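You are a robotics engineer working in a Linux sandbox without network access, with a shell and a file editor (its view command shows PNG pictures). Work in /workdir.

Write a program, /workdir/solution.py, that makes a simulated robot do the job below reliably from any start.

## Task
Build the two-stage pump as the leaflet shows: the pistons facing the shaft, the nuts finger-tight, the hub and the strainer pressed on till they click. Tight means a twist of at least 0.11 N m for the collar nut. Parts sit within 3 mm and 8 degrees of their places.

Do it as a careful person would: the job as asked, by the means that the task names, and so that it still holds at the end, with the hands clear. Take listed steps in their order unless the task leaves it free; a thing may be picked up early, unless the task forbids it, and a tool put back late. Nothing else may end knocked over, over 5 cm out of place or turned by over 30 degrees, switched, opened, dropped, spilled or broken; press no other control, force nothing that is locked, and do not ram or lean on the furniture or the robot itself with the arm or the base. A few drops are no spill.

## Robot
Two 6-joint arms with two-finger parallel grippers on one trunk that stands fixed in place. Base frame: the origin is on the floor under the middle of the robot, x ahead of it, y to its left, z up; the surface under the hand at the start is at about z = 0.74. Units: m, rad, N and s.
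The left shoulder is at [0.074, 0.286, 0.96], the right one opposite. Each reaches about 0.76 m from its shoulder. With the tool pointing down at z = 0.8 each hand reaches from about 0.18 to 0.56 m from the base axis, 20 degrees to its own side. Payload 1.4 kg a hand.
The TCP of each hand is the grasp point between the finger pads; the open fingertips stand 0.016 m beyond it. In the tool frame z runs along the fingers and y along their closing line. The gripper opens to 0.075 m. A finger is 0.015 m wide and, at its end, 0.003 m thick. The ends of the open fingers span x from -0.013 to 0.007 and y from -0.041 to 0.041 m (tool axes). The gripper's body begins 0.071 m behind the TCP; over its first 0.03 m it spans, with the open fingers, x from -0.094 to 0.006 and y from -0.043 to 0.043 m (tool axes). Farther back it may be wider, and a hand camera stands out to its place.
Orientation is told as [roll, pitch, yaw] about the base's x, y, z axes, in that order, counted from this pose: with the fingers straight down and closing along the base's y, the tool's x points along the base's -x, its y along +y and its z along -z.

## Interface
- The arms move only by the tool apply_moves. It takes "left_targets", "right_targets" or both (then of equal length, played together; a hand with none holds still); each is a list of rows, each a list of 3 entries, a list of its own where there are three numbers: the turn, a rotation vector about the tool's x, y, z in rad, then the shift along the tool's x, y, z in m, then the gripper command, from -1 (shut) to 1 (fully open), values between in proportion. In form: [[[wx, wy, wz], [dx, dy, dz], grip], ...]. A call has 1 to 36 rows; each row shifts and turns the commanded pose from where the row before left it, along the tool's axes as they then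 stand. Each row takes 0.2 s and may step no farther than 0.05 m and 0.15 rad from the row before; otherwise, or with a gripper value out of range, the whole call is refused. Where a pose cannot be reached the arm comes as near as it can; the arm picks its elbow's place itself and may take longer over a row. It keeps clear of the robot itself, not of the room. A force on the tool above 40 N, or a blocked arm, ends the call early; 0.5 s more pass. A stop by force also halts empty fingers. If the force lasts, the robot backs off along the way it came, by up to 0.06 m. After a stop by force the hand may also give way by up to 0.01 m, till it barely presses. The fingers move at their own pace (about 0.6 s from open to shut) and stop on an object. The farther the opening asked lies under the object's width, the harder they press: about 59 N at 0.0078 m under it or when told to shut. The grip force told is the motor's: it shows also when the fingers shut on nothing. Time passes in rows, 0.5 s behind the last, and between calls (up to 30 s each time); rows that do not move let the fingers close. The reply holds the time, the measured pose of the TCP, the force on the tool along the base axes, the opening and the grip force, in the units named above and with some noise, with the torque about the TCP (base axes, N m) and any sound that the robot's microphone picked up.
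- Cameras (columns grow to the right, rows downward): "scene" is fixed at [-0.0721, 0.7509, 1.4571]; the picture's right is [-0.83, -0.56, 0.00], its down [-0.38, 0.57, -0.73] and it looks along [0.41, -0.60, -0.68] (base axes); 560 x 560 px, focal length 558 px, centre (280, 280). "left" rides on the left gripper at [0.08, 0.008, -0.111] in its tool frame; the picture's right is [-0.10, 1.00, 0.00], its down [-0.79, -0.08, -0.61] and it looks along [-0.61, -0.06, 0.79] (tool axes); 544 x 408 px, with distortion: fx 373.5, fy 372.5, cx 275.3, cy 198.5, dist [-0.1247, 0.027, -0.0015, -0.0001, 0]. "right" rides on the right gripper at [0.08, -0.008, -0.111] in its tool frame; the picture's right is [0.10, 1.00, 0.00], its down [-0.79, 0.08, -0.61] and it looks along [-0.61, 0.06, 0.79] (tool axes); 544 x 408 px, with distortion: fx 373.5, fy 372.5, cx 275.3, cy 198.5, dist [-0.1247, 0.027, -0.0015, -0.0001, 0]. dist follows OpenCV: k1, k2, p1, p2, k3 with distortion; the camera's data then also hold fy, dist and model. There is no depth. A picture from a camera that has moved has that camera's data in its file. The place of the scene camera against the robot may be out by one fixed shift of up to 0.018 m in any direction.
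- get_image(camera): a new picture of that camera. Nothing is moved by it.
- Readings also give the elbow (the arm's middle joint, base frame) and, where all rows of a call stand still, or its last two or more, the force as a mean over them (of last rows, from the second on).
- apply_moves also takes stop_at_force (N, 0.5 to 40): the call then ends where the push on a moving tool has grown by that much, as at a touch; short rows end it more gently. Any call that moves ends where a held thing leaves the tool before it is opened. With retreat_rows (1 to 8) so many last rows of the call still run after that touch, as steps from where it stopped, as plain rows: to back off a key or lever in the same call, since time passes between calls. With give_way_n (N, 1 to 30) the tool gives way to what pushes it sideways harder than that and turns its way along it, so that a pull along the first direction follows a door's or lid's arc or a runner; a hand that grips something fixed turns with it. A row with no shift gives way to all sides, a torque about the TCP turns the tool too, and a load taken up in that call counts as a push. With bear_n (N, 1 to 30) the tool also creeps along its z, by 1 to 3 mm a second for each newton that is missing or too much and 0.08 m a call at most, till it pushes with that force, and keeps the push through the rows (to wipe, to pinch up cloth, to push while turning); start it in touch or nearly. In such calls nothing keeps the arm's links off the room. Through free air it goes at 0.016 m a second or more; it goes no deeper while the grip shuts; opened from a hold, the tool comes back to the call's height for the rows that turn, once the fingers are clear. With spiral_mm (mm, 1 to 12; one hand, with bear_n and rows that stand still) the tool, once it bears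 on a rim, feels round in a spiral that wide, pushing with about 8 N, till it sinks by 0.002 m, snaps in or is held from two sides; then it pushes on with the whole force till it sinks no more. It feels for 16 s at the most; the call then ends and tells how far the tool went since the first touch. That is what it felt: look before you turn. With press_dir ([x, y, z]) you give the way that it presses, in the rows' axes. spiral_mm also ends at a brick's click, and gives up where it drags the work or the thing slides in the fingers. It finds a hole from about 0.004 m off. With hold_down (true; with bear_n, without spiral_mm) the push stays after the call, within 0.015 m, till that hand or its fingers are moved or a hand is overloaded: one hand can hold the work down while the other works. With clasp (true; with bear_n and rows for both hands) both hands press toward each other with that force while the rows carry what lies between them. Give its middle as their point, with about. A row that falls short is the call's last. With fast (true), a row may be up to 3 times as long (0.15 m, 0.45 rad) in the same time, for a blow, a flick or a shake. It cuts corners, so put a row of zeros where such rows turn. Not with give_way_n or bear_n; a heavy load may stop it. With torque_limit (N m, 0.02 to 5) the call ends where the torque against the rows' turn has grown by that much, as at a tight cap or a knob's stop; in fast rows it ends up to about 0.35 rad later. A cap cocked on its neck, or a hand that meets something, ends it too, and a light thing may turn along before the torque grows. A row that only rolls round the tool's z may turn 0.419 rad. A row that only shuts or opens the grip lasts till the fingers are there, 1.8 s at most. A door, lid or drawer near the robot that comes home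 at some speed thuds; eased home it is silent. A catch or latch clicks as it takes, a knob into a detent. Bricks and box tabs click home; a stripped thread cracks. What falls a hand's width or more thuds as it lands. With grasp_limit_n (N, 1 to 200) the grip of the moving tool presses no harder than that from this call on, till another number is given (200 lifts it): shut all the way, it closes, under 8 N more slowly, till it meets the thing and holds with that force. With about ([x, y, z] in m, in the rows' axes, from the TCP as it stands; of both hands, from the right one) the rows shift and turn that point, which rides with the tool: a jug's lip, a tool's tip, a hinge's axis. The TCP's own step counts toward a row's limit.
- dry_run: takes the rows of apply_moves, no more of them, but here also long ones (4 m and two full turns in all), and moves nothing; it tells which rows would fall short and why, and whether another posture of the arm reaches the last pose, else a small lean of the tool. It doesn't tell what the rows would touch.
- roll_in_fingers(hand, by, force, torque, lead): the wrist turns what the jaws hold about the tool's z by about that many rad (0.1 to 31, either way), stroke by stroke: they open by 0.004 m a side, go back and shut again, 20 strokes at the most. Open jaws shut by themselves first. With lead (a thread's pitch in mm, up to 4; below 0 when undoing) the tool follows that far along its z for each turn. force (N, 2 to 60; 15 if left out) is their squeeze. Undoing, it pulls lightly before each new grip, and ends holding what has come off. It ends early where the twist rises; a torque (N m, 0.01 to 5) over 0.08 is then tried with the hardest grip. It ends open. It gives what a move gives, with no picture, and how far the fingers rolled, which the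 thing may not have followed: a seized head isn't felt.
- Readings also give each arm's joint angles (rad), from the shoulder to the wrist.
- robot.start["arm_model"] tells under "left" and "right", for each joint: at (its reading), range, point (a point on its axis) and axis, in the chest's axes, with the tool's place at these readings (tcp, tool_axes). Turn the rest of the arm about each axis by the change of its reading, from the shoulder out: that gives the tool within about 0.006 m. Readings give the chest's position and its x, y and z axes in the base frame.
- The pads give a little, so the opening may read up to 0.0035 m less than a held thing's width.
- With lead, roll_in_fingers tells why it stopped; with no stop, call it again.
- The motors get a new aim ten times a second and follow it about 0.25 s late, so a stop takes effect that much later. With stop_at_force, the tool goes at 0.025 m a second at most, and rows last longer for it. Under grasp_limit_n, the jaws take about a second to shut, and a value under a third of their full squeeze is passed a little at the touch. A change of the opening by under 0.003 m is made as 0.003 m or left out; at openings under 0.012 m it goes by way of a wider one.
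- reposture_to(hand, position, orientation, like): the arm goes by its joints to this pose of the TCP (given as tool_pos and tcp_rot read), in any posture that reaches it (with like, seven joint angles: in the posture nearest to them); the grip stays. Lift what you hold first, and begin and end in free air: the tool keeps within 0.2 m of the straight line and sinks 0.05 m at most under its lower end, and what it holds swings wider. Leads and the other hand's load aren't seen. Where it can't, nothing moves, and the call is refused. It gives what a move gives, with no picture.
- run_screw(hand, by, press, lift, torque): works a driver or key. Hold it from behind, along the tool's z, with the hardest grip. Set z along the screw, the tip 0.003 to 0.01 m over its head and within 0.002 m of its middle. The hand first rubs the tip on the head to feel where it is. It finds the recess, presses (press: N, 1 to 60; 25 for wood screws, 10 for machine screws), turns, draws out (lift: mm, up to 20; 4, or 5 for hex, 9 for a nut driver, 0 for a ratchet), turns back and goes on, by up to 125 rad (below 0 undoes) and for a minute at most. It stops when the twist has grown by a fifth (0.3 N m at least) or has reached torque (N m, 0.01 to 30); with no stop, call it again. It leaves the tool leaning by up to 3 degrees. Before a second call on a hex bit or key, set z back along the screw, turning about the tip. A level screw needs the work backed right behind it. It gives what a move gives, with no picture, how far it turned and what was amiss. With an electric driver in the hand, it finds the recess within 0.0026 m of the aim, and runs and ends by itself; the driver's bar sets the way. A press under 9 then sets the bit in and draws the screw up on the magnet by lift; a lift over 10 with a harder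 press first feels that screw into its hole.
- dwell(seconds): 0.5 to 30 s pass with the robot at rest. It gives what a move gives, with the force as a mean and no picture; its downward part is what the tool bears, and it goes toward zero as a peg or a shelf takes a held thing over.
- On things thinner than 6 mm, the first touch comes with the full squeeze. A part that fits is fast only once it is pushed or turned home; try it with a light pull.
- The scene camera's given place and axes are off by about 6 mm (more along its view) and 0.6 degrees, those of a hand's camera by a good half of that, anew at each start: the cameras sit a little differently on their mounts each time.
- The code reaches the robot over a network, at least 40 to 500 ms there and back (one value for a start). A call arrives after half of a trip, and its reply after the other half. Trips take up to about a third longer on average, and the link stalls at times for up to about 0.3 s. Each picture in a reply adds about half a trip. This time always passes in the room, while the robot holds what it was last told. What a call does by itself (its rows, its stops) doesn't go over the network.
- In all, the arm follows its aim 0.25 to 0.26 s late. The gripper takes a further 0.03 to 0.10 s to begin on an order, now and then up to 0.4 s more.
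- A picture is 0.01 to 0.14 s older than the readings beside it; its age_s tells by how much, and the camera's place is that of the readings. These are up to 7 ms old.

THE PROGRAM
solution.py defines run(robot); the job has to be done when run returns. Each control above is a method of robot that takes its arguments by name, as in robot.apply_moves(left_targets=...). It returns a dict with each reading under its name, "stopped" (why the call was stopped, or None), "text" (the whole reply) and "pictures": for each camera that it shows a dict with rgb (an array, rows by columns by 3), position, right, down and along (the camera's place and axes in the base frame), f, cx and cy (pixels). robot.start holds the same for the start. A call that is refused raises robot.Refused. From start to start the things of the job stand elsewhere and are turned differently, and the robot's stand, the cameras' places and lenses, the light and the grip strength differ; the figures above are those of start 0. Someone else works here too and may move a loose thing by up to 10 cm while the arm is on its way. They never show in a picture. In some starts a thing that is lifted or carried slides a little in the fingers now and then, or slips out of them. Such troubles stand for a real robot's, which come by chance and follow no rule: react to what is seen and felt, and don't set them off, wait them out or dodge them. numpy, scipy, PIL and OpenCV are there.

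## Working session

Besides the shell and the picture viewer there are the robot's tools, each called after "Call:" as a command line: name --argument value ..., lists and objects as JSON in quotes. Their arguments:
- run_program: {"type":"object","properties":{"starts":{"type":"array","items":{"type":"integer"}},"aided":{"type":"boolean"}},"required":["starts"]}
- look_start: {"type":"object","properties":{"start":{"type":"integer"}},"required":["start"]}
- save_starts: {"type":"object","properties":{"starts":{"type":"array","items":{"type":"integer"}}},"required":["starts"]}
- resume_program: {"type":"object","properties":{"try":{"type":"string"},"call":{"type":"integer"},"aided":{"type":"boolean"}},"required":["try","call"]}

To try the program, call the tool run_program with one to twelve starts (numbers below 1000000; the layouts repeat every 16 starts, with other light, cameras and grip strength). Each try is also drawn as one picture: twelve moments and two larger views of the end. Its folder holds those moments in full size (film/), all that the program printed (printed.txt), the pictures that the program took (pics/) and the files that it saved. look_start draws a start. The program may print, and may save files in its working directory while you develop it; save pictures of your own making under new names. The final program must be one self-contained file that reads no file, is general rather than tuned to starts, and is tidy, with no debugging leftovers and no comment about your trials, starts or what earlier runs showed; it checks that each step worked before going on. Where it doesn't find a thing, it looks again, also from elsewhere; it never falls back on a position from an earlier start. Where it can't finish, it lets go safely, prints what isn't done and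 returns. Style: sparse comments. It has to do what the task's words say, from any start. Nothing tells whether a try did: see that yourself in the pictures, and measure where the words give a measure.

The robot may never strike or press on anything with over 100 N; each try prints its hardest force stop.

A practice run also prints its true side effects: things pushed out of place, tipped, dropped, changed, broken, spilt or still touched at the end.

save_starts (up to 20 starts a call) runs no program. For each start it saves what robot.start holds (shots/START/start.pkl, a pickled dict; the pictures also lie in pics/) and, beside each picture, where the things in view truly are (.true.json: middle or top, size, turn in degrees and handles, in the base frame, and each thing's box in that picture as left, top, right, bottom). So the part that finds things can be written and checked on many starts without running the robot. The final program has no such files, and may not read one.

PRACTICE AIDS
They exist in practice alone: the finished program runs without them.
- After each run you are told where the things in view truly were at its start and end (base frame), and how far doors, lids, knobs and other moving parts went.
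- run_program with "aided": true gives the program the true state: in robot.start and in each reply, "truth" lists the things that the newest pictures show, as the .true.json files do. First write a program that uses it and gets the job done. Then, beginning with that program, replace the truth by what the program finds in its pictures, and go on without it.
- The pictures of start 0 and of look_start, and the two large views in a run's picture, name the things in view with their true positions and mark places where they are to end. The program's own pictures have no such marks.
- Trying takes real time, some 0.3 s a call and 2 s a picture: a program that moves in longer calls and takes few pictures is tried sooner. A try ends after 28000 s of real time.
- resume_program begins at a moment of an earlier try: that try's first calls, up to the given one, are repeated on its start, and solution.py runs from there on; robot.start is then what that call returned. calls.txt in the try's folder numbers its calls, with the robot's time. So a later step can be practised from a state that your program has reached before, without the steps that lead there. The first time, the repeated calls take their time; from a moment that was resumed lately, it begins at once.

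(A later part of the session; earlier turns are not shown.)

```bash
cd /workdir && cat src/60_plan.py; cat dev/lib.py; cat dev/t49.py
```

```text
# ---------------------------------------------------------------- choosing arm, grasp and pose

PITCHES = [0, 7, 14, 20, 25, 29, 33, 40]
BARE = Relief()


class Seat:
    """Where a part belongs. On its way down it has to find a hole or pin `mouth` mm above the goal. A light push
    may leave it `short` mm above the goal, and the fingers may be held up by `leeway` mm. The goals move with the
    `anchor`, if there is one."""

    def __init__(self, kind, goals, mouth, short=2.5, leeway=0, anchor=None):
        self.kind, self.goals, self.anchor = kind, np.array(goals), anchor
        self.mouth, self.short, self.leeway = mouth * MM, short * MM, leeway * MM

    def nearest(self, pose):
        return self.goals[norm(gaps(self.goals, pose[None])).argmin()]

    def follow(self, change):
        if self.kind is SHAFT:
            self.goals = self.goals @ flat(yaw=-yaw_of(change))
        else:
            self.goals = change @ self.goals


class Plan:
    def __init__(self, cost, arm, part, grasp, goal):
        self.cost, self.arm, self.part, self.grasp, self.goal, self.final = cost, arm, part, grasp, goal, False


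def cheapest(plans):
    return min((plan for plan in plans if plan and plan.cost < np.inf), key=lambda plan: plan.cost, default=None)


@functools.cache
def level_grasps(kind):
    grip, grasps = kind.grips[0], []
    for pitch in PITCHES + [-12, -24]:
        grasps += grip.grasps(grip.yaws, pitch * DEG)
        grasps += grip.grasps(grip.yaws, pitch * DEG, rise=5 * MM, price=0.4) * (kind is PISTON)
    return grasps


@functools.cache
def rough_grasps(kind):
    """Also shallow, steep and lopsided ones, which do for fetching a part from an awkward place."""
    grasps, first = list(level_grasps(kind)), kind.grips[0]
    for pitch in (46, 52, 60, -36):
        grasps += first.grasps(first.yaws, pitch * DEG)
    for grip in kind.grips:
        for flip in (0, math.pi)[:1 if len(grip.yaws) > 30 else 2]:
            for pitch in (0, 14, 26, 38, -14):
                for rise in (0, 11.5 * MM - grip.low)[:1 + (grip.low < 10 * MM)]:
                    grasps += grip.grasps(grip.yaws, pitch * DEG, 0, flip, rise, 1.0)
        for flip in (0, math.pi):
            for pitch in (0, 14, 26, 36, -14, -26):
                for roll in (7, 13, 20, 27, 33):
                    grasps += grip.grasps(grip.yaws, pitch * DEG, roll * DEG, flip, 0, 1.5 + (roll / 22) ** 2)
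    return grasps


@functools.cache
def hooks(kind):
    """Poses with the shut fingertips in the part's bore."""
    grasps = []
    for pitch in (0, 14, 26, 36, -14, -26):
        for roll in (0, 12, 20, 27, 33, 39, -12, -20, -27, -33, -39):
            rotation = rot(X * roll * DEG) @ rot(-Y * pitch * DEG) @ DOWN
            hook = Grasp(frame(Z * (kind.bore - 2 * MM) - rotation[:, 2] * TIP, rotation), 0.0, 0.0, (roll / 30) ** 2)
            grasps += [hook.moved(flat(yaw=yaw)) for yaw in turns(15)]
    return grasps


def grasps_of(part, rough=False):
    if part.upright:
        return rough_grasps(part.kind) if rough else level_grasps(part.kind)
    if tilt_of(part.pose) < 30 * DEG:
        return rough_grasps(part.kind)
    grasps = [grasp for grip in part.kind.grips for grasp in grip.side_grasps(-part.pose[2, :3])]
    own = Relief([carry(part.pose, part.kind.skin)])
    free = crowding(part.pose @ poses_of(grasps), [grasp.opening + MM for grasp in grasps], own) < np.inf
    return [grasp for grasp, able in zip(grasps, free) if able] + rough_grasps(part.kind) * (tilt_of(part.pose) < 1)


def poses_of(grasps):
    return np.array([grasp.pose for grasp in grasps]).reshape(-1, 4, 4)


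def lean_cost(poses):
    pitch = np.arcsin(np.clip(-poses[:, 2, 0], -1, 1))
    return np.where(pitch < -0.02, 0.3 + np.abs(pitch / (36 * DEG)) ** 2, np.abs(pitch / (28 * DEG)) ** 2.3)


def strain(arm, poses, lift=0.0):
    """A cost for nearing the arm's limits at the poses and up to `lift` above them; infinite beyond them."""
    joints, room = arm.chain.solve(poses)
    able = np.flatnonzero(room > 0)
    if len(able) and np.any(lift):
        raised = poses[able].copy()
        raised[:, 2, 3] += np.broadcast_to(lift, len(poses))[able]
        room[able] = np.minimum(room[able], arm.chain.solve(raised, joints[able])[1] + 0.03)
    awkward = 0.08 * joints[:, 5] ** 2 + 0.5 * (joints[:, 4] - 1.57) ** 2
    return np.where(room > 0, 4 * np.maximum(0.3 - room, 0) + awkward, np.inf)


def crowding(poses, openings, relief, leeway=0.0):
    """A cost for how near the hand comes to things at the poses; infinite where it would touch."""
    cost = np.where(relief.rise(poses, BODY_SKIN, 6) < leeway - 4 * MM, 0.0, np.inf)
    for side, skin in FINGER_SKINS.items():
        fingers = poses.copy()
        fingers[:, :3, 3] += poses[:, :3, 1] * side * np.reshape(openings, (-1, 1)) / 2
        for margin, price in ((1.5, np.inf), (3, 1.0), (6, 0.4), (10, 0.15)):
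            able = np.flatnonzero(np.isfinite(cost))
            cost[able[relief.rise(fingers[able], skin, margin) > leeway]] += price
    return cost


def bare_costs(place, grasps):
    """The cost of each grasp for a part at that place on an empty table, whatever the arm."""
    poses = place @ poses_of(grasps)
    return lean_cost(poses) + crowding(poses, [grasp.opening for grasp in grasps], BARE) + 99 * (poses[:, 2, 2] > -0.4)


def pose_costs(arm, kind, places, grasps, others, leeway=0.0):
    """For each place of a part (rows) and each grasp (columns), the cost of having the hand there."""
    poses = (places[:, None] @ poses_of(grasps)).reshape(-1, 4, 4)
    cost = np.full(len(poses), np.inf)
    away = poses[:, :2, 3] - arm.chain.shoulder[:2]
    spin = np.arctan2(-poses[:, 0, 1], poses[:, 1, 1]) - np.arctan2(away[:, 1], away[:, 0])
    able = np.flatnonzero((poses[:, 2, 2] < -0.4) & (np.cos(spin) > -0.6) & (norm(away - 0.25 * poses[:, :2, 2]) < 0.56))
    lift = np.repeat(others.rise(places, kind.cloud, MARGIN), len(grasps))[able]
    cost[able] = strain(arm, poses[able], np.maximum(lift, 0.02) + HEADROOM) + lean_cost(poses[able])
    able = np.flatnonzero(np.isfinite(cost))
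    cost[able] += crowding(poses[able], np.tile([grasp.opening for grasp in grasps], len(places))[able], others, leeway)
    for failure in arm.failures:
        gap = gaps(poses[able], failure[None])
        cost[able] += 1.2 * (norm(gap[:, :2]) < 0.02) * (norm(gap[:, 3:]) < 0.4)
    return cost.reshape(len(places), len(grasps))


class Planner:
    def __init__(self, arms, scene):
        self.arms, self.scene = arms, scene

    @staticmethod
    def picks(arm, part, grasps, others):
        """Those of the grasps by which the arm can take the part, the cheapest first, and their costs."""
        cost = pose_costs(arm, part.kind, part.pose[None], grasps, others)[0] + [grasp.price for grasp in grasps]
        able = np.flatnonzero(np.isfinite(cost))
        eyes = (part.pose @ poses_of([grasps[k] for k in able]) @ arm.mount)[:, :3, 3]
        near, far = (others.hides(eyes + Z * height, part.middle + Z * 4 * MM) for height in (0.018, 0.045))
        cost[able] += 0.6 * near + 0.6 * far + 2.8 * (near & far)
        order = able[np.argsort(cost[able])]
        return [grasps[k] for k in order], cost[order]

    def effort(self, part, others, rough=True):
        return min(min(self.picks(arm, part, grasps_of(part, rough), others)[1], default=np.inf) for arm in self.arms)

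    def move(self, part, goals, extra=0.0, leeway=0.0, most=200, rough=False):
        """The cheapest way to take the part to one of the goals, each of which has its own extra cost."""
        others, plans = self.scene.relief([part]), []
        for arm in self.arms:
            grasps, picks = self.picks(arm, part, grasps_of(part, rough), others)
            if len(grasps) and len(goals):
                best = np.argsort(picks + bare_costs(goals[0], grasps))[:most]
                grasps, picks = [grasps[k] for k in best], picks[best]
                cost = pose_costs(arm, part.kind, goals, grasps, others, leeway) + picks + np.reshape(extra, (-1, 1))
                goal, grasp = np.unravel_index(cost.argmin(), cost.shape)
                plans.append(Plan(cost.min(), arm, part, grasps[grasp], goals[goal]))
        return cheapest(plans)

    def place(self, arm, goals, extra=0.0, leeway=0.0):
        """The cheapest goal for what the arm holds, as it holds it."""
        part, grasp = arm.load, Grasp(inv(arm.hold), arm.width, arm.passing - MM)
        if len(goals) == 0:
            return None
        cost = pose_costs(arm, part.kind, goals, [grasp], self.scene.relief([part]), leeway)[:, 0] + extra
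        return cheapest([Plan(cost.min(), arm, part, grasp, goals[cost.argmin()])])

    def stands(self, part, tilt=0.0):
        """Poses on free table at that tilt, with a cost for each."""
        spots, room = self.scene.free_spots(part)
        reach = norm(spots[:, None] - [arm.chain.shoulder[:2] for arm in self.arms])
        cost = 20 * np.maximum(0.06 - room, 0) + 5 * np.abs(reach - 0.36).min(1) + norm(spots - part.middle[:2]) / 2
        chosen = []
        for bias in (0, 8 * np.maximum(reach.max(1) - 0.42, 0), 4 * norm(spots - part.middle[:2])):
            for _ in range(min(4, len(spots))):
                chosen.append(np.argmin(cost + bias + 9 * (norm(spots[:, None] - spots[chosen]) < 0.05).any(1)))
        yaws, rest = turns(30), part.kind.rest(righted(part.pose, tilt) if tilt else np.eye(3))
        poses = [flat(*spots[k], TABLE, yaw) @ rest for k in chosen for yaw in yaws]
        return np.array(poses).reshape(-1, 4, 4), np.repeat(cost[chosen], len(yaws))

    def stages(self, part, seat):
        """Upright poses on free table, with the cost of going on from each to the seat."""
        kind, others, grasps = part.kind, self.scene.relief([part]), level_grasps(part.kind)
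        stands, cost = self.stands(part)
        rest = np.full(len(stands), np.inf)
        for arm in self.arms if len(stands) else ():
            seating = pose_costs(arm, kind, seat.goals, grasps, others, seat.leeway).min(0)
            best = np.argsort(seating)[:16]
            rest = np.minimum(rest, (pose_costs(arm, kind, stands, [grasps[k] for k in best], others) + seating[best]).min(1))
        best = np.argsort(cost + rest)[:min(70, np.isfinite(rest).sum())]
        return stands[best], (cost + rest)[best]

    def staging(self, part, seat):
        return self.move(part, *self.stages(part, seat), most=40, rough=True)

    def dragging(self, part, _):
        """The cheapest way to drag a flat part straight over the table to where it is easier to take."""
        kind, others, plans = part.kind, self.scene.relief([part]), []
        if not (kind.bore and part.upright):
            return None
        steps = polar(np.arange(1, 13)[:, None] * 0.012, turns(15))
        places = np.array([frame(np.r_[step, 0]) @ part.pose for step in steps.reshape(-1, 2)])
        free = np.cumprod((others.rise(places, kind.cloud, 4.5) < 2 * MM).reshape(steps.shape[:2]), 0).ravel() > 0
        onward = np.full(len(places), np.inf)
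        for arm in self.arms:
            onward[free] = np.minimum(onward[free], pose_costs(arm, kind, places[free], level_grasps(kind)[::3], others).min(1))
        for arm in self.arms:
            for hook, price in list(zip(*self.picks(arm, part, hooks(kind), others)))[:24]:
                way = np.full(len(places), np.inf)
                way[free] = pose_costs(arm, kind, places[free], [hook], others)[:, 0] + hook.price
                way = np.maximum.accumulate(np.maximum(way, price).reshape(steps.shape[:2])) + 6 * norm(steps)
                cost = way.ravel() + onward
                plans.append(Plan(cost.min(), arm, part, hook, places[cost.argmin()]))
        return cheapest(plans)

    def tipping(self, part, _):
        """The cheapest way to turn a tumbled part so far that it will fall on toward upright."""
        tilt = tilt_of(part.pose) - 70 * DEG
        if tilt > (0.6 if part.kind in (SHAFT, STRAINER) else 0.1):
            return self.move(part, *self.stands(part, tilt), most=24)
        return None

    def relaying(self, part, _):
        """The cheapest way to lay a lying part where it is easier to stand up."""
        (stands, cost), others = self.stands(part, tilt_of(part.pose)), self.scene.relief([part])
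        if tilt_of(part.pose) < 30 * DEG or len(stands) == 0:
            return None
        grasps = grasps_of(Part(part.kind, stands[0]))
        effort = bare_costs(stands[0], grasps) + bare_costs(flat(z=TABLE), grasps) + [grasp.price for grasp in grasps]
        righting = [grasps[k] for k in np.argsort(effort)[:24]]
        cost += np.min([pose_costs(arm, part.kind, stands, righting, others).min(1, initial=np.inf) for arm in self.arms], 0)
        return self.move(part, stands, cost, most=24)

    def clearing(self, part, _):
        """The cheapest way to set aside a neighbour that keeps the hand off the part."""
        plans, now = [], self.effort(part, self.scene.relief([part]))
        for other in self.scene.loose():
            if now > 3 and other is not part and other.kind is not BOARD and norm(other.middle - part.middle) < 0.2:
                then = self.effort(part, self.scene.relief([part, other]))
                if then < now - 2:
                    stands, cost = self.stands(other, tilt_of(other.pose) * (not other.upright))
                    far = norm(stands[:, :2, 3] - part.middle[:2]) > 0.15
                    plans.append(self.move(other, stands[far], cost[far] + then, most=24, rough=True))
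        return cheapest(plans)

    def shut_in(self, part):
        """Whether a loose part would be hard to take once the pump has grown."""
        grid = slab(-0.06, 0.06, -0.06, 0.06, 0.103)
        built = [carry(self.scene.pump, grid[norm(grid[:, :2]) < 0.06]), carry(self.scene.on_pump(z=107), HUB.skin)]
        now = self.scene.relief([part])
        later = Relief(built, now)
        return (part.kind not in (BOARD, IDLER, SHAFT) and self.effort(part, later, False) > 3
                and self.effort(part, later) > max(self.effort(part, now) + 1, 4))

    def choose(self, seat, parts, direct=True):
        """The next move toward filling the seat with one of the parts."""
        best = cheapest(self.move(part, seat.goals, leeway=seat.leeway) for part in parts if direct and part.upright)
        if best:
            best.final = True
        detours = {self.staging: 2.0, self.dragging: 3.5, self.clearing: 6.0, self.tipping: 8.0, self.relaying: 16.0}
        for detour, price in detours.items():
            if not best or best.cost > price + 2:
                plan = cheapest(detour(part, seat) for part in parts)
                if plan:
                    plan.cost += price
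                    best = cheapest([best, plan])
        return best
import glob,sys,os,time
sys.path.insert(0,'/workdir/dev')
from dl import *
for _f in sorted(glob.glob('/workdir/src/*.py')):
    exec(compile(open(_f).read(),_f,'exec'),globals())
exec(compile(open('/workdir/dev/dbg.py').read(),'dbg.py','exec'),globals())
def overlay(v,items,s=2,roi=None,col=(255,255,0)):
    im=cv2.resize(v.rgb,None,fx=s,fy=s,interpolation=cv2.INTER_CUBIC)
    for it in items:
        _,_,px,n,w=v.edges(it[0],it[1],it[2] if len(it)>2 else ())
        for u in px:
            q=np.round((u+0.5)*s-0.5).astype(int)
            if s>=4: cv2.circle(im,tuple(int(a) for a in q),1,col,-1)
            else: im[max(q[1],0):q[1]+1+(s>2),max(q[0],0):q[0]+1+(s>2)]=col
    if roi is not None:
        c,r=roi; c=np.round(np.array(c)*s).astype(int); r=int(r*s); im=np.pad(im,((r,r),(r,r),(0,0)))[max(c[1],0):max(c[1],0)+2*r,max(c[0],0):max(c[0],0)+2*r]
    return im[::-1,::-1]
def state(run,tag='survey'):
    global REC
    class R: n=0
    REC=R(); job=load_state(glob.glob(f'/workdir/runs/{run}*/state_{tag}.pkl')[0]); REC=None
    job.scene.__dict__.setdefault('astray',set())
    for a in job.arms: a.offset=np.eye(4)
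    for v in job.survey.views: v.arm.place(v)
    return job
def score_scene(sc,truth,verbose=True):
    TP=truth_parts([t for t in truth if t['name']!='gear board']); pairs=[]
    for q in TP:
        c=[(norm((p.middle-q.middle)[:2]),i) for i,p in enumerate(sc.parts) if p.kind is q.kind]
        if c and min(c)[0]<.04: pairs.append((q,sc.parts[min(c)[1]]))
        else: print('MISSING',q.kind.name,q.middle)
    a=np.array([q.middle[:2] for q,p in pairs]); b=np.array([p.middle[:2] for q,p in pairs]); u,_,vt=np.linalg.svd((b-b.mean(0)).T@(a-a.mean(0))); R=u@vt
    e=(b-b.mean(0))-(a-a.mean(0))@R.T; th=math.atan2(R[1,0],R[0,0]); out=[]
    for (q,p),d in zip(pairs,e):
        dy=wrap(yaw_of(p.pose)-yaw_of(q.pose)-th,q.kind.period)/DEG if q.kind.period and q.upright else math.acos(np.clip(p.pose[:3,2]@q.pose[:3,2],-1,1))/DEG
        out.append('%s b%.1f e%.0f z%.0f y%.0f'%(q.kind.name.split()[-1][:4],p.belief,norm(d)*1e3,(p.middle-q.middle)[2]*1e3,dy))
    if verbose: print(' | '.join(out))
    print('extra',[(p.kind.name,round(p.belief,1),p.middle.round(2)) for p in sc.guesses if p not in [b for a,b in pairs]])
def view_of(run,pat,job=None):
    f=sorted(glob.glob(glob.glob('/workdir/runs/%s*'%run)[0]+'/v/%s'%pat))[0]; v=pickle.load(open(f,'rb'))
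    V=View.__new__(View); V.__dict__.update(v['cam']); V.rgb=v['rgb']; V._slopes=V._tints=None; V.opening=v['opening']; V.pose=v['mount']
    mask=np.zeros(V.rgb.shape[:2],np.uint8)
    for side,shape in FINGERS.items():
        for wedge in shape.pieces: cv2.fillConvexPoly(mask,cv2.convexHull(np.round(V.pixels(wedge.corners()*MM+Y*side*V.opening/2)).astype(np.int32)),1)
    V.blocked=cv2.dilate(mask,np.ones((5,5),np.uint8))>0; V.pose=v['pose']; V.tool=v['tool']; V.rec=v
    if job: V.arm=job.arms[v['side']=='right']
    return V
from lib import *
ims=[]
for run,n,pitch in (('035_start35','0885',27.8),('034_start17','0710',13.9),('035_start42','0915',7),('035_start29','0720',0)):
    v=view_of(run,n+'*held*'); pose=v.rec['solids'][0][1]; h=inv(v.tool)@pose
    cur=math.asin(-h[0,2]); about=frame(carry(v.tool,Z*.01),v.tool[:3,:3])
    p=about@twist([0,0,0,0,(pitch*DEG-cur),0])@inv(about)@pose
    f=best_fit([(v,STRAINER.shape,p,())],about,sizes((1.2,.4,1.2),(.3,.8,0)),(5,3,2),scatter(sizes((1.5,0,1.5),0),10))
    print(run,cur/DEG,math.asin(-(inv(v.tool)@p)[0,2])/DEG,f.quality,f.state*1e3); p=f.move@p
    c=v.pixels(carry(p,STRAINER.shape.middle)[None])[0]
    ims+= [overlay(v,[],5,(c,75)),overlay(v,[(STRAINER.shape,p)],5,(c,75))]
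mont([np.ascontiguousarray(i) for i in ims[::2]+ims[1::2]],4,'/workdir/tmp/v.png')
```

```bash
cd /workdir && sed -n 130,292p src/50_scene.py; cat dev/ed.py
```

```text
class Part:
    def __init__(self, kind, pose):
        self.kind, self.pose, self.fitted = kind, pose, False
        self.belief, self.range, self.lift, self.spins = 5.0, 0.0, 0.0, 0.0

    @property
    def solid(self):
        return self.kind.shape, self.pose

    @property
    def middle(self):
        return carry(self.pose, self.kind.shape.middle)

    @property
    def upright(self):
        return tilt_of(self.pose) < LEVEL


class Relief:
    """The height of everything over the table. Where the hand is above it, it can also come and go straight up."""
    CELL, CORNER, SIZE = 1.5 * MM, np.array([-0.1, -0.8]), (740, 1070)

    def __init__(self, clouds=(), base=None):
        self.heights = np.full(self.SIZE, TABLE, np.float32) if base is None else base.heights.copy()
        for cloud in clouds:
            np.maximum.at(self.heights, self.cells(cloud), cloud[:, 2].astype(np.float32))
        self._grown = {}

    def cells(self, points):
        cell = np.clip((points[..., :2] - self.CORNER) / self.CELL, 0, np.array(self.SIZE) - 1).astype(np.int32)
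        return cell[..., 0], cell[..., 1]

    def grown(self, margin):
        if margin not in self._grown:
            size = 2 * round(abs(margin) * MM / self.CELL) + 1
            disc = cv2.getStructuringElement(cv2.MORPH_ELLIPSE, (size, size))
            self._grown[margin] = (cv2.dilate if margin > 0 else cv2.erode)(self.heights, disc)
        return self._grown[margin]

    def hides(self, eyes, point):
        """Whether something stands between each eye and the point."""
        lines = point + (eyes - point)[:, None] * np.linspace(0, 0.9, 50)[:, None]
        return (self.grown(1.5)[self.cells(lines)] > lines[..., 2]).any(1) | behind_trunk(eyes, point)

    def bed(self, pose, cloud, ray):
        """The pose, slid a little along the ray till the cloud just touches; unchanged if there is no such place."""
        poses = np.array([shifted(pose, ray / ray[2] * height) for height in np.arange(-10, 11) * MM])
        gap = np.abs(self.rise(poses, cloud, -3))
        return poses[gap.argmin()] if gap.min() < MM else pose

    def rise(self, poses, cloud, margin):
        """How far each pose would have to rise for the cloud to clear all that is within `margin` mm sideways."""
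        heights, result = self.grown(margin), [np.zeros(0)]
        for first in range(0, len(poses), 200):
            some = np.asarray(poses[first:first + 200], np.float32)
            points = cloud.astype(np.float32) @ some[:, :3, :3].transpose(0, 2, 1) + some[:, None, :3, 3]
            result.append((heights[self.cells(points)] - points[..., 2]).max(1))
        return np.concatenate(result)


def slab(x0, x1, y0, y1, height):
    grid = np.mgrid[x0:x1:MM, y0:y1:MM].reshape(2, -1).T
    return np.c_[grid, np.full(len(grid), height)]


class Scene:
    """The pump and the parts. `guesses` holds all that was ever sighted, `parts` the likeliest set of them.
    Parts of the `astray` kinds may lie on anything and in any way."""

    def __init__(self):
        self.pump, self.guesses, self.parts, self.astray = None, [], [], set()
        self.ground = Relief([slab(-0.1, 0.155, -0.435, 0.435, 0.845)])
        self.floor = self.ground

    def on_pump(self, x=0.0, y=0.0, z=0.0, yaw=0.0):
        return self.pump @ flat(x * MM, y * MM, z * MM, yaw)

    def by_pump(self, part, within=0.14):
        return norm(carry(inv(self.pump), part.middle)[:2]) < within

    @staticmethod
    def in_reach(spot):
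        return 0.16 < spot[0] < 0.73 and abs(spot[1]) < 0.62

    def loose(self, kind=None):
        return [part for part in self.parts if not part.fitted and kind in (None, part.kind)]

    def fitted(self, kind=None):
        return [part for part in self.parts if part.fitted and kind in (None, part.kind)]

    def missing(self):
        return [kind for kind in KINDS if sum(part.kind is kind and part.belief > 0.8 for part in self.parts) < kind.count]

    def fixed(self):
        return [(HOUSING, self.pump)] + [part.solid for part in self.fitted()]

    def solids(self, without=()):
        return [(HOUSING, self.pump)] + [part.solid for part in self.parts if part not in without]

    def sort_out(self):
        self.guesses, self.parts = [part for part in self.guesses if part.belief > 0], []
        for part in sorted(self.guesses, key=lambda part: -part.belief - 10 * part.fitted):
            inside = any(other.kind.shape.envelops(carry(inv(other.pose) @ part.pose, part.kind.cloud)).mean() > 0.25
                         for other in self.loose() if norm(other.middle - part.middle) < 0.12)
            if part.fitted or not inside and sum(other.kind is part.kind for other in self.parts) < part.kind.count:
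                self.parts.append(part)
        self.floor = Relief(self.skins([part for part in self.loose() if part.kind is not BOARD]), self.ground)

    def lose(self, part):
        self.guesses = [other for other in self.guesses if other.kind is not part.kind or other in self.parts]
        part.belief, part.fitted = 0, False
        self.sort_out()

    def floor_for(self, kind):
        if kind in self.astray and kind is not BOARD:
            return Relief(self.skins(self.loose(kind)), self.ground)
        return self.ground if kind is BOARD else self.floor

    def footings(self, kind, pose, eye, floor):
        """The poses along the line of sight at which the part would rest on the floor."""
        middle, level = carry(pose, kind.shape.middle), tilt_of(pose) < LEVEL
        foot = carry(pose, kind.shape.hull)[:, 2].min()
        slide = (eye - middle) / (eye - middle)[2]
        track = middle + slide * (TABLE - foot + np.arange(0, 0.1, 0.002))[:, None]
        reach = np.vstack([np.zeros(2), polar(kind.radius * 0.8, turns(90))])[:5 if kind in self.astray else 1]
        heights = np.unique(floor.heights[floor.cells(track[:, None, :2] + reach)].round(3))
        last = 0.0
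        for height in heights if level else np.r_[TABLE, heights]:
            placed = shifted(pose, slide * (height - foot))
            cloud = carry(placed, kind.cloud)
            gap = cloud[:, 2] - floor.heights[floor.cells(cloud)]
            borne = abs(floor.heights[floor.cells(carry(placed, kind.shape.middle))] - height) < MM
            if not level:
                borne = gap.min() < 6 * MM
            elif kind in self.astray:
                borne = (np.abs(gap[cloud[:, 2] < height + 2 * MM]) < 2.5 * MM).mean() > 0.4
            if borne and (gap < -4 * MM).mean() < 0.1 and height > last + (2 if level else 7) * MM:
                last = height
                yield placed

    def skins(self, without):
        return [carry(self.pump, HOUSING_SKIN)] + [carry(part.pose, part.kind.skin) for part in self.parts
                                                   if part not in without]

    def relief(self, without=()):
        """All that is known, with a ramp behind it where the leaflet may lean."""
        relief = Relief(self.skins(without), self.ground)
        xs, ys = (Relief.CORNER[k] + Relief.CELL * np.arange(Relief.SIZE[k]) for k in (0, 1))
        foot = np.where(np.abs(ys - self.pump[1, 3]) < 0.4, max(0.6, self.pump[0, 3] + 0.16), 0.8)
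        for part in self.loose():
            beside = np.abs(ys - part.middle[1]) < 0.12
            foot[beside] = np.maximum(foot[beside], part.middle[0] + part.kind.radius + 0.025)
        relief.heights = np.maximum(relief.heights, np.clip(TABLE + 1.7 * (xs[:, None] - foot), 0, 1.03), dtype=np.float32)
        return relief

    def free_spots(self, part):
        """Places well clear of everything else, within the patch of table on which things were found."""
        grid = np.mgrid[0.2:0.6:0.02, -0.5:0.5:0.02].reshape(2, -1).T
        grid = grid[(grid @ self.patch[:, :2].T + self.patch[:, 2] < -part.kind.radius / 2).all(1)]
        relief = self.relief([part])
        room = cv2.distanceTransform((relief.heights < TABLE + MM).astype(np.uint8), cv2.DIST_L2, 5) * Relief.CELL
        room = room[relief.cells(grid)] - part.kind.radius
        return grid[room > 0.022], room[room > 0.022]
import os
def path(f):
    f=f if f.endswith('.py') else f+'.py'
    return '/workdir/src/'+f if not f.startswith(('dev','/')) else os.path.join('/workdir',f)
def sub(f,a,b):
    f=path(f); s=open(f).read()
    if s.count(a)!=1: print('SKIPPED',f,s.count(a),a[:90]); return
    open(f,'w').write(s.replace(a,b))
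def span(f,a,b,new):
    f=path(f); s=open(f).read()
    if s.count(a)!=1: print('SKIPPED',f,s.count(a),a[:90]); return
    i=s.index(a); j=s.index(b,i) if b else len(s); open(f,'w').write(s[:i]+new+s[j:])
```

```bash
cd /workdir && cat src/70_survey.py
```

```text
# ---------------------------------------------------------------- looking around

def heading_of(arm, point):
    away = np.asarray(point)[:2] - arm.chain.shoulder[:2]
    return math.atan2(away[1], away[0])


def gaze(arm, point, height, rotation):
    """The tool pose at that height from which the camera sees the point beside the fingertips."""
    ray, eye = rotation @ [-0.42, 0, 0.91], rotation @ arm.mount[:3, 3]
    return frame(point - ray * (point[2] - height - eye[2]) / ray[2] - eye, rotation)


def leaning(heading, yaw, outward, sideways=0.0):
    return rot(Z * heading) @ rot([sideways, -outward, 0]) @ rot(Z * yaw) @ DOWN


def scan_for_pump(view):
    """Likely poses of the pump housing, the best first."""
    offsets = np.mgrid[-0.16:0.16:0.004, -0.2:0.2:0.004].reshape(2, -1).T
    found, layers = [], view.layers()
    for yaw in np.arange(-20, 21, 5) * DEG:
        pose = flat(0.45, 0.04, TABLE, yaw)
        _, points, _, normals, _ = (column[::4] for column in view.edges(HOUSING, pose))
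        pixels = view.pixels(points + np.pad(offsets, ((0, 0), (0, 1)))[:, None])
        cell = np.clip(np.round(pixels), 0, np.array(view.rgb.shape[1::-1]) - 1).astype(int)
        score = (layers[layer_of(normals), cell[..., 1], cell[..., 0]] * view.shows(pixels)).mean(1)
        for _ in range(3):
            k = score.argmax()
            found.append((score[k], shifted(pose, np.r_[offsets[k], 0])))
            score[norm(offsets - offsets[k]) < 0.015] = -1
    return [pose for _, pose in sorted(found, key=lambda pair: -pair[0])[:10]]


class Survey:
    """Finds the pump, measures both arms against it, and finds the parts."""

    def __init__(self, arms, scene):
        self.arms, self.scene, self.views, self.round = arms, scene, [], 0
        self.blanket = Relief([slab(0.1, 0.7, -0.7, 0.7, 0.86), slab(0.66, 0.9, -0.7, 0.7, 0.95),
                               slab(0.71, 0.9, -0.7, 0.7, 1.05)], scene.ground)

    def cover(self):
        """Heights that also clear the parts whose places aren't known."""
        return self.blanket if self.scene.pump is None else Relief(self.scene.skins(()), self.blanket)

    def park(self, arm, relief):
        heading = math.copysign(55 * DEG, arm.chain.shoulder[1])
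        pose = frame(np.r_[arm.chain.shoulder[:2] + polar(0.27, heading), 0.96], leaning(heading, 0, 0.1))
        if norm(arm.pose[:3, 3] - pose[:3, 3]) > 0.03:
            arm.travel(pose, relief)

    def make_way(self, arm, relief):
        for other in self.arms:
            if other is not arm:
                self.park(other, relief)

    def visit(self, arm, pose):
        """The view from a tool pose, or None if the arm can't get there."""
        for known in (False, True)[:1 + bool(self.scene.parts)]:
            with contextlib.suppress(Trouble):
                relief = self.scene.relief() if known else self.cover()
                self.make_way(arm, relief)
                arm.travel(pose, relief)
                return arm.look()
        return None

    def peek(self, arm, point, yaw, height, outward=0.0, sideways=0.0):
        poses = np.array([gaze(arm, point, height, leaning(heading_of(arm, point), yaw * DEG, outward + more, sideways))
                          for more in np.arange(0, 0.5, 0.05)])
        able = np.flatnonzero(arm.chain.solve(poses)[1] > 0.05)
        return self.visit(arm, poses[able[0]]) if len(able) else None

    def measure_camera(self, arm):
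        views = [arm.look()]
        for width in (0.04, 0.015):
            arm.open(width)
            views.append(arm.look())
        quality = arm.find_mount(views)
        note("mount", arm.side, quality, untwist(inv(arm.told_mount) @ arm.mount) * 1e3)  #dbg
        arm.open(0)
        arm.sight = arm.look()

    def first_sight(self, arm, view):
        """Fits the pump while the arm's errors are still unknown."""
        fits = []
        for pose in scan_for_pump(view):
            about = pose @ frame(Z * 0.03)
            fit = best_fit([(view, HOUSING, pose, ())], about, sizes(20, 4), (12, 8, 5, 3, 2), scatter(sizes(4, 3), 4), 0.55)
            fits.append((fit.quality, fit.move @ pose))
            if fit.quality > 0.55:
                break
        quality, pose = max(fits, key=lambda pair: pair[0])
        note("first sight", arm.side, quality, untwist(pose))  #dbg
        if quality < 0.47:
            return False
        if self.scene.pump is None:
            self.scene.pump = flat(*pose[:2, 3], TABLE, yaw_of(pose))
        fit = Fit([(view, HOUSING, pose, ())], frame(view.tool[:3, 3]), sizes(10, 3), (3, 2))
        arm.chain.learn(view.joints, view.reading, self.scene.pump @ inv(fit.move @ pose) @ view.tool, fit.info)
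        return True

    def measure_arm(self, arm):
        rounds = [(0, 0.96, 0.15, 0), (-45, 0.89, 0.45, 0.1), (-90, 0.95, 0.1, -0.12), (-50, 0.9, -0.1, 0.12),
                  (-5, 0.89, 0.4, -0.12), (40, 0.97, 0.35, 0.15), (90, 0.9, 0.2, -0.05), (35, 0.9, 0.0, -0.12)]
        for stance in rounds:
            view = self.peek(arm, np.r_[(0.45, 0.04) if self.scene.pump is None else self.scene.pump[:2, 3], 0.78], *stance)
            if not view:
                continue
            self.views.append(view)
            if not arm.chain.sightings:
                self.first_sight(arm, view)
                continue
            fit = best_fit([(view, HOUSING, self.scene.pump, ())], frame(view.tool[:3, 3]), sizes(10, 2),
                           (12, 8, 5, 3, 2), scatter(sizes(3, 1), 8), 0.55)
            note("pump", arm.side, fit.quality, fit.state * 1e3)  #dbg
            if fit.quality > 0.45:
                arm.adjust(view, fit)
        if len(arm.chain.sightings) < 4:
            raise Failure("the pump housing can't be found")

    def centre_on_robot(self):
        """Moves the pump in the model to where it leaves the shoulders at their given places."""
        given = np.array([arm.chain.shoulder for arm in self.arms])
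        found = np.array([carry(arm.chain.base, arm.chain.shoulder) for arm in self.arms])
        turn = wrap(math.atan2(*np.diff(given, axis=0)[0, 1::-1]) - math.atan2(*np.diff(found, axis=0)[0, 1::-1]))
        move = flat(*given.mean(0)[:2], 0, turn) @ flat(*-found.mean(0)[:2])
        self.scene.pump = move @ self.scene.pump
        for arm in self.arms:
            arm.chain.rebase(move)
            arm.offset = np.eye(4)

    def worth(self, view, spots):
        """How well a view shows each of the spots."""
        rays = view.pose[:3, 3] - spots
        seen = view.shows(view.pixels(spots + 0.02 * np.array([X, Y, -X, -Y, 2 * Z])[:, None])).all(0)
        seen &= view.clear(spots, [(HOUSING, self.scene.pump)])
        return seen * np.minimum(1, (0.31 / norm(rays)) ** 2 * unit(rays)[:, 2] / 0.8) * (norm(rays) < 0.4)

    def viewpoints(self, spots, need):
        """Arms and tool poses that show each of the spots as well as it needs."""
        options, worth = [], []
        for arm in self.arms:
            poses = np.array([frame(np.r_[arm.chain.shoulder[:2] + polar(radius, heading), 0.91],
                                    leaning(heading, yaw * DEG, outward))
                              for heading in (np.arange(-90, 91, 15) + 6 * self.round % 15) * DEG
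                              for radius in (0.2, 0.27, 0.34, 0.41, 0.48)
                              for yaw in np.arange(-80, 81, 40) + 17 * self.round % 40 - 17 for outward in (-0.25, 0, 0.25)])
            view = copy.copy(arm.sight)
            for pose in poses[(self.blanket.rise(poses, hand_cloud(0), MARGIN) < -0.01) & (strain(arm, poses) < 0.9)]:
                view.pose = pose @ arm.mount
                options.append((arm, pose))
                worth.append(self.worth(view, spots))
        worth, chosen = np.array(worth), []
        while (gain := np.minimum(worth, need).sum(1)).max() > 0.012 * len(spots):
            chosen.append(options[gain.argmax()])
            need = np.maximum(need - worth[gain.argmax()], 0)
            worth[gain.argmax()] = 0
        note("views", len(chosen), need.mean(), (need > 0.3).mean())  #dbg
        return sorted(chosen, key=lambda option: -heading_of(option[0], option[1][:, 3]) * option[0].chain.shoulder[1])

    def locate(self, arm, view, shift=3, turn=1):
        """Corrects the tool's pose by the pump, if the view shows enough of it."""
        scene = self.scene
        marks = [(HOUSING, scene.pump)] + [part.solid for kind in (PLATE, CARRIER) for part in scene.fitted(kind)]
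        if not view.shows(view.pixels(carry(scene.pump, HOUSING.points[::20]))).mean() > 0.15:
            return False
        others = self.nearby(arm, view)
        sights = [(view, shape, pose, [other for other in others if other[1] is not pose]) for shape, pose in marks]
        sigma = sizes(shift, turn)
        fit = best_fit(sights, frame(view.tool[:3, 3]), sigma, (9, 4, 2), scatter(sigma * 0.6, 4), 0.5)
        note("  pump", fit.quality, fit.count, fit.state * 1e3, fit.spread * 1e3)  #dbg
        found = fit.quality > 0.42 and fit.weakest > 0.25 and fit.count > 60
        if found:
            arm.adjust(view, fit)
        show(view, "pump", sights)  #dbg
        return found

    def nearby(self, arm, view, without=()):
        """The solids that may hide something in this arm's view."""
        held = [(arm.load.kind.shape, view.tool @ arm.hold)] if arm.load and arm.load not in without else []
        return held + [solid for solid in self.scene.solids([arm.load, *without])
                       if norm(solid[1][:2, 3] - view.tool[:2, 3]) < 0.16 + solid[0].radius]

    def tour(self, spots, need, done):
        """Looks over the spots till `done()` says that it is enough."""
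        chosen = self.viewpoints(spots, need)
        self.round += 1
        for arm in sorted(self.arms, key=lambda arm: -sum(owner is arm for owner, _ in chosen)):
            for pose in (pose for owner, pose in chosen if owner is arm and not done()):
                if view := self.visit(arm, pose):
                    self.locate(arm, view)
                    take_stock(view, self.scene)
                    show(view, "stock", [(view, *part.solid, ()) for part in self.scene.loose()])  #dbg
        return done()

    def spots(self, centre=(0.44, 0.03), span=(0.24, 0.53)):
        grid = np.mgrid[-span[0]:span[0]:0.025, -span[1]:span[1]:0.025].reshape(2, -1).T + centre
        grid = grid[np.array([self.scene.in_reach(spot) for spot in grid])]
        return np.c_[grid, self.scene.floor.heights[self.scene.floor.cells(grid)] + 0.012]

    def find_parts(self):
        scene, spots = self.scene, self.spots()
        need = np.full(len(spots), 0.75)
        while self.views:
            view = self.views.pop()
            view.arm.place(view)
            if len(self.views) % 2 and self.locate(view.arm, view):
                take_stock(view, scene)
                need = np.maximum(need - self.worth(view, spots) * 0.7, 0)
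        for attempt in range(3):
            scene.astray = set(scene.missing() if attempt > 1 else ())
            if self.tour(spots, need, lambda: not scene.missing()):
                break
            note("missing", [kind.name for kind in scene.missing()])  #dbg
            need = np.full(len(spots), 0.9)
        corners = carry(scene.pump, HOUSING.hull)[:, :2]
        scene.patch = ConvexHull(np.vstack([corners] + [part.middle[:2] for part in scene.parts])).equations

    def review(self, part):
        """Looks afresh at a part and what is around it."""
        spots = self.spots(part.middle[:2], (0.05, 0.05))
        for other in self.scene.loose():
            other.range = np.inf
        if len(spots):
            self.tour(spots, np.full(len(spots), 1.0), lambda: False)

    def search(self, kind, place):
        """Looks for a part that has gone: first around its last place, then everywhere."""
        def done():
            return kind not in self.scene.missing()

        self.scene.astray.add(kind)
        note("SEARCH", kind.name, place)  #dbg
        for spots in (self.spots(place[:2], (0.08, 0.08)), self.spots(place[:2], (0.15, 0.15)), self.spots(), self.spots()):
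            if done() or len(spots) and self.tour(spots, np.full(len(spots), 1.3), done):
                return
        if not self.scene.loose(kind):
            raise Failure(f"no {kind.name} can be found")

    def calibrate(self):
        for arm in self.arms:
            self.park(arm, self.blanket)
            self.measure_camera(arm)
        for arm in self.arms:
            self.measure_arm(arm)
        for _ in range(3):
            self.centre_on_robot()
        self.scene.sort_out()
        note("pump at", untwist(self.scene.pump), [arm.chain.errors * 1e3 for arm in self.arms])  #dbg
```

```bash
cd /workdir && grep -n "def show" -A14 dev/dbg.py | cut -c1-220; grep -n "suction strainer" runs/035_start35/log.txt | head -5; awk '/suction strainer (left|right)/{f=1} f' runs/035_start35/log.txt | grep -E "held|closed|TROUBLE|spiral|home" | cut -c1-200 | head -30
```

```text
25:def show(view,tag,sights):
26-    if REC is None: return
27-    os.makedirs('v',exist_ok=True); SHOWN[0]+=1
28-    px=[view.edges(*s[1:])[2] for s in sights]
29-    pickle.dump(dict(rgb=view.rgb,px=px,tag=tag,n=REC.n,pose=view.pose,tool=view.tool,side=view.arm.side,opening=view.opening,mount=view.arm.mount,
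30-       truth=getattr(REC,'seen',None),solids=[(name_of(s[1]),s[2]) for s in sights],others=[(name_of(o[0]),o[1]) for o in sights[0][3]],
31-       cam=dict(focal=view.focal,centre=view.centre,dist=view.dist),pump=JOB.scene.pump),open(f'v/{REC.n:04d}_{SHOWN[0]:04d}_{tag}.pkl','wb'))
32-def named():
33-    d={'HOUSING':HOUSING}
34-    for k in KINDS: d['K:'+k.name]=k; d['S:'+k.name]=k.shape
35-    for n,v in globals().items():
36-        if isinstance(v,Shape): d[n]=v
37-    return d
38-def name_of(o): return next((n for n,v in named().items() if v is o),'?')
39-def save_state(job,tag):
38: 113 ('coupling hub', 5.0) ('gear board', 5.0) ('shaft bearing', 5.0) ('eccentric bearing', 5.0) ('collar nut', 5.0) ('bronze spacer', 5.0) ('piston element', 5.0) ('port plate', 5.0) ('drive spider', 5.0) ('piston element', 5.0) ('collar nut', 5.0) ('collar nut', 4.5) ('suction strainer', 4.5) ('bearing carrier', 3.7) ('drive shaft', 2.1) ('idler gear', 1.4) ('piston element', 0.8)
60: 138   seen drive shaft suction strainer [-2.2 -1.0 0.0 0.0 0.0 4.9]
425: 711   seen collar nut suction strainer [1.4 -0.0 -0.0 -0.0 -0.0 97.3]
520: 870 suction strainer left 2.26 True tool [27.8 0.0] [0.644 0.208 0.766] 35
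521: 873   seen suction strainer [-1.281 1.080 0.000 0.000 0.000 0.000]
 883   closed 34.6 35 0 [-1.1 0.2 -0.2 -2.7 -0.1 -4.0] [-2.7 0.4 -0.1]
 885   held 0.359 222 [1.6 -0.2 0.4 -0.5 -11.9 -0.0] wide 0.591 [0.0 -0.1 1.4 -2.3 -136.8 -0.0]
 887   held 0.447 222 [0.4 -0.1 -0.3 -1.8 -0.1 -0.0] wide 0.453 [0.6 -0.1 -0.4 -4.1 0.3 -0.0]
 892   held 0.456 222 [0.0 -0.0 0.0 -0.8 -2.0 -0.0] wide 0.459 [-0.0 0.0 0.1 -2.2 -3.3 -0.0]
 898   held 0.461 222 [0.070 -0.042 -0.060 -1.251 -0.420 -0.000] wide 0.463 [0.1 -0.0 -0.1 -3.0 -0.5 -0.0]
 905   spiral 11.2 [-1.1 0.2 9.3] the left tool went since the first touch: [0.0001, 0.0004, -0.0004]
 909   held 0.474 217 [-0.2 0.1 0.1 -0.7 6.0 -0.0] wide 0.479 [-0.4 0.1 0.1 -1.5 9.6 -0.0]
 914   held 0.476 221 [0.2 -0.0 -0.1 -1.0 -1.9 -0.0] wide 0.478 [0.3 -0.0 -0.2 -2.2 -2.5 -0.0]
 919   held 0.483 221 [-0.000 0.051 -0.018 -0.371 -0.322 -0.000] wide 0.487 [-0.0 0.1 0.0 -0.8 -1.6 -0.0]
 926   spiral 10.2 [1.1 -1.3 6.1] the left tool went since the first touch: [-0.0001, -0.0007, -0.0005]
 930   held 0.485 209 [-0.089 0.089 0.098 0.021 1.157 -0.000] wide 0.484 [-0.189 0.108 0.176 -0.065 1.147 -0.000]
 935   held 0.471 210 [0.003 -0.024 -0.016 -0.472 0.248 -0.000] wide 0.472 [-0.008 -0.024 -0.007 -0.899 0.319 -0.000]
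 940   held 0.491 213 [-0.045 0.008 0.041 -0.276 0.227 -0.000] wide 0.491 [-0.077 0.016 0.063 -0.574 0.266 -0.000]
 947   spiral 11.1 [-0.8 0.1 10.8] the left tool went since the first touch: [0.0001, -0.0002, -0.0002]
 951   held 0.485 209 [-0.071 0.067 0.079 -0.108 1.368 -0.000] wide 0.485 [-0.1 0.1 0.1 -0.3 1.7 -0.0]
 956   held 0.469 220 [-0.010 -0.024 -0.002 -0.250 0.387 -0.000] wide 0.469 [-0.034 -0.024 0.020 -0.520 0.297 -0.000]
 959   held 0.464 220 [0.116 0.001 -0.075 -0.231 -0.590 -0.000] wide 0.463 [0.153 -0.006 -0.104 -0.425 -0.330 -0.000]
 962   spiral 1.59 [-3.0 2.2 2.6] the left tool went since the first touch: [0.0024, -0.0027, -0.0097]
 963   home -0.547 [-5.2 6.1 27.9] 
 964   home -2.58 [-5.8 6.8 28.9] 
 965   home -2.59 [-7.6 9.1 30.0] 
 986   closed 36.8 40 0 [0.256 -0.001 -0.178 -1.222 -0.594 0.767] [-0.400 -0.500 -0.300]
 988   held 0.542 326 [0.7 0.1 0.1 1.1 18.0 -0.4] wide 0.553 [0.7 0.1 0.2 2.3 32.8 0.2]
 990   held 0.486 326 [0.3 0.1 -0.3 0.4 4.1 -3.2] wide 0.489 [0.6 0.1 -0.6 0.9 7.2 -3.0]
 997   held 0.474 324 [0.3 -0.0 -0.2 0.6 4.3 0.2] wide 0.478 [0.5 0.0 -0.4 1.3 8.0 0.6]
1003   home 6.3 [0.0 0.2 10.2] 
```

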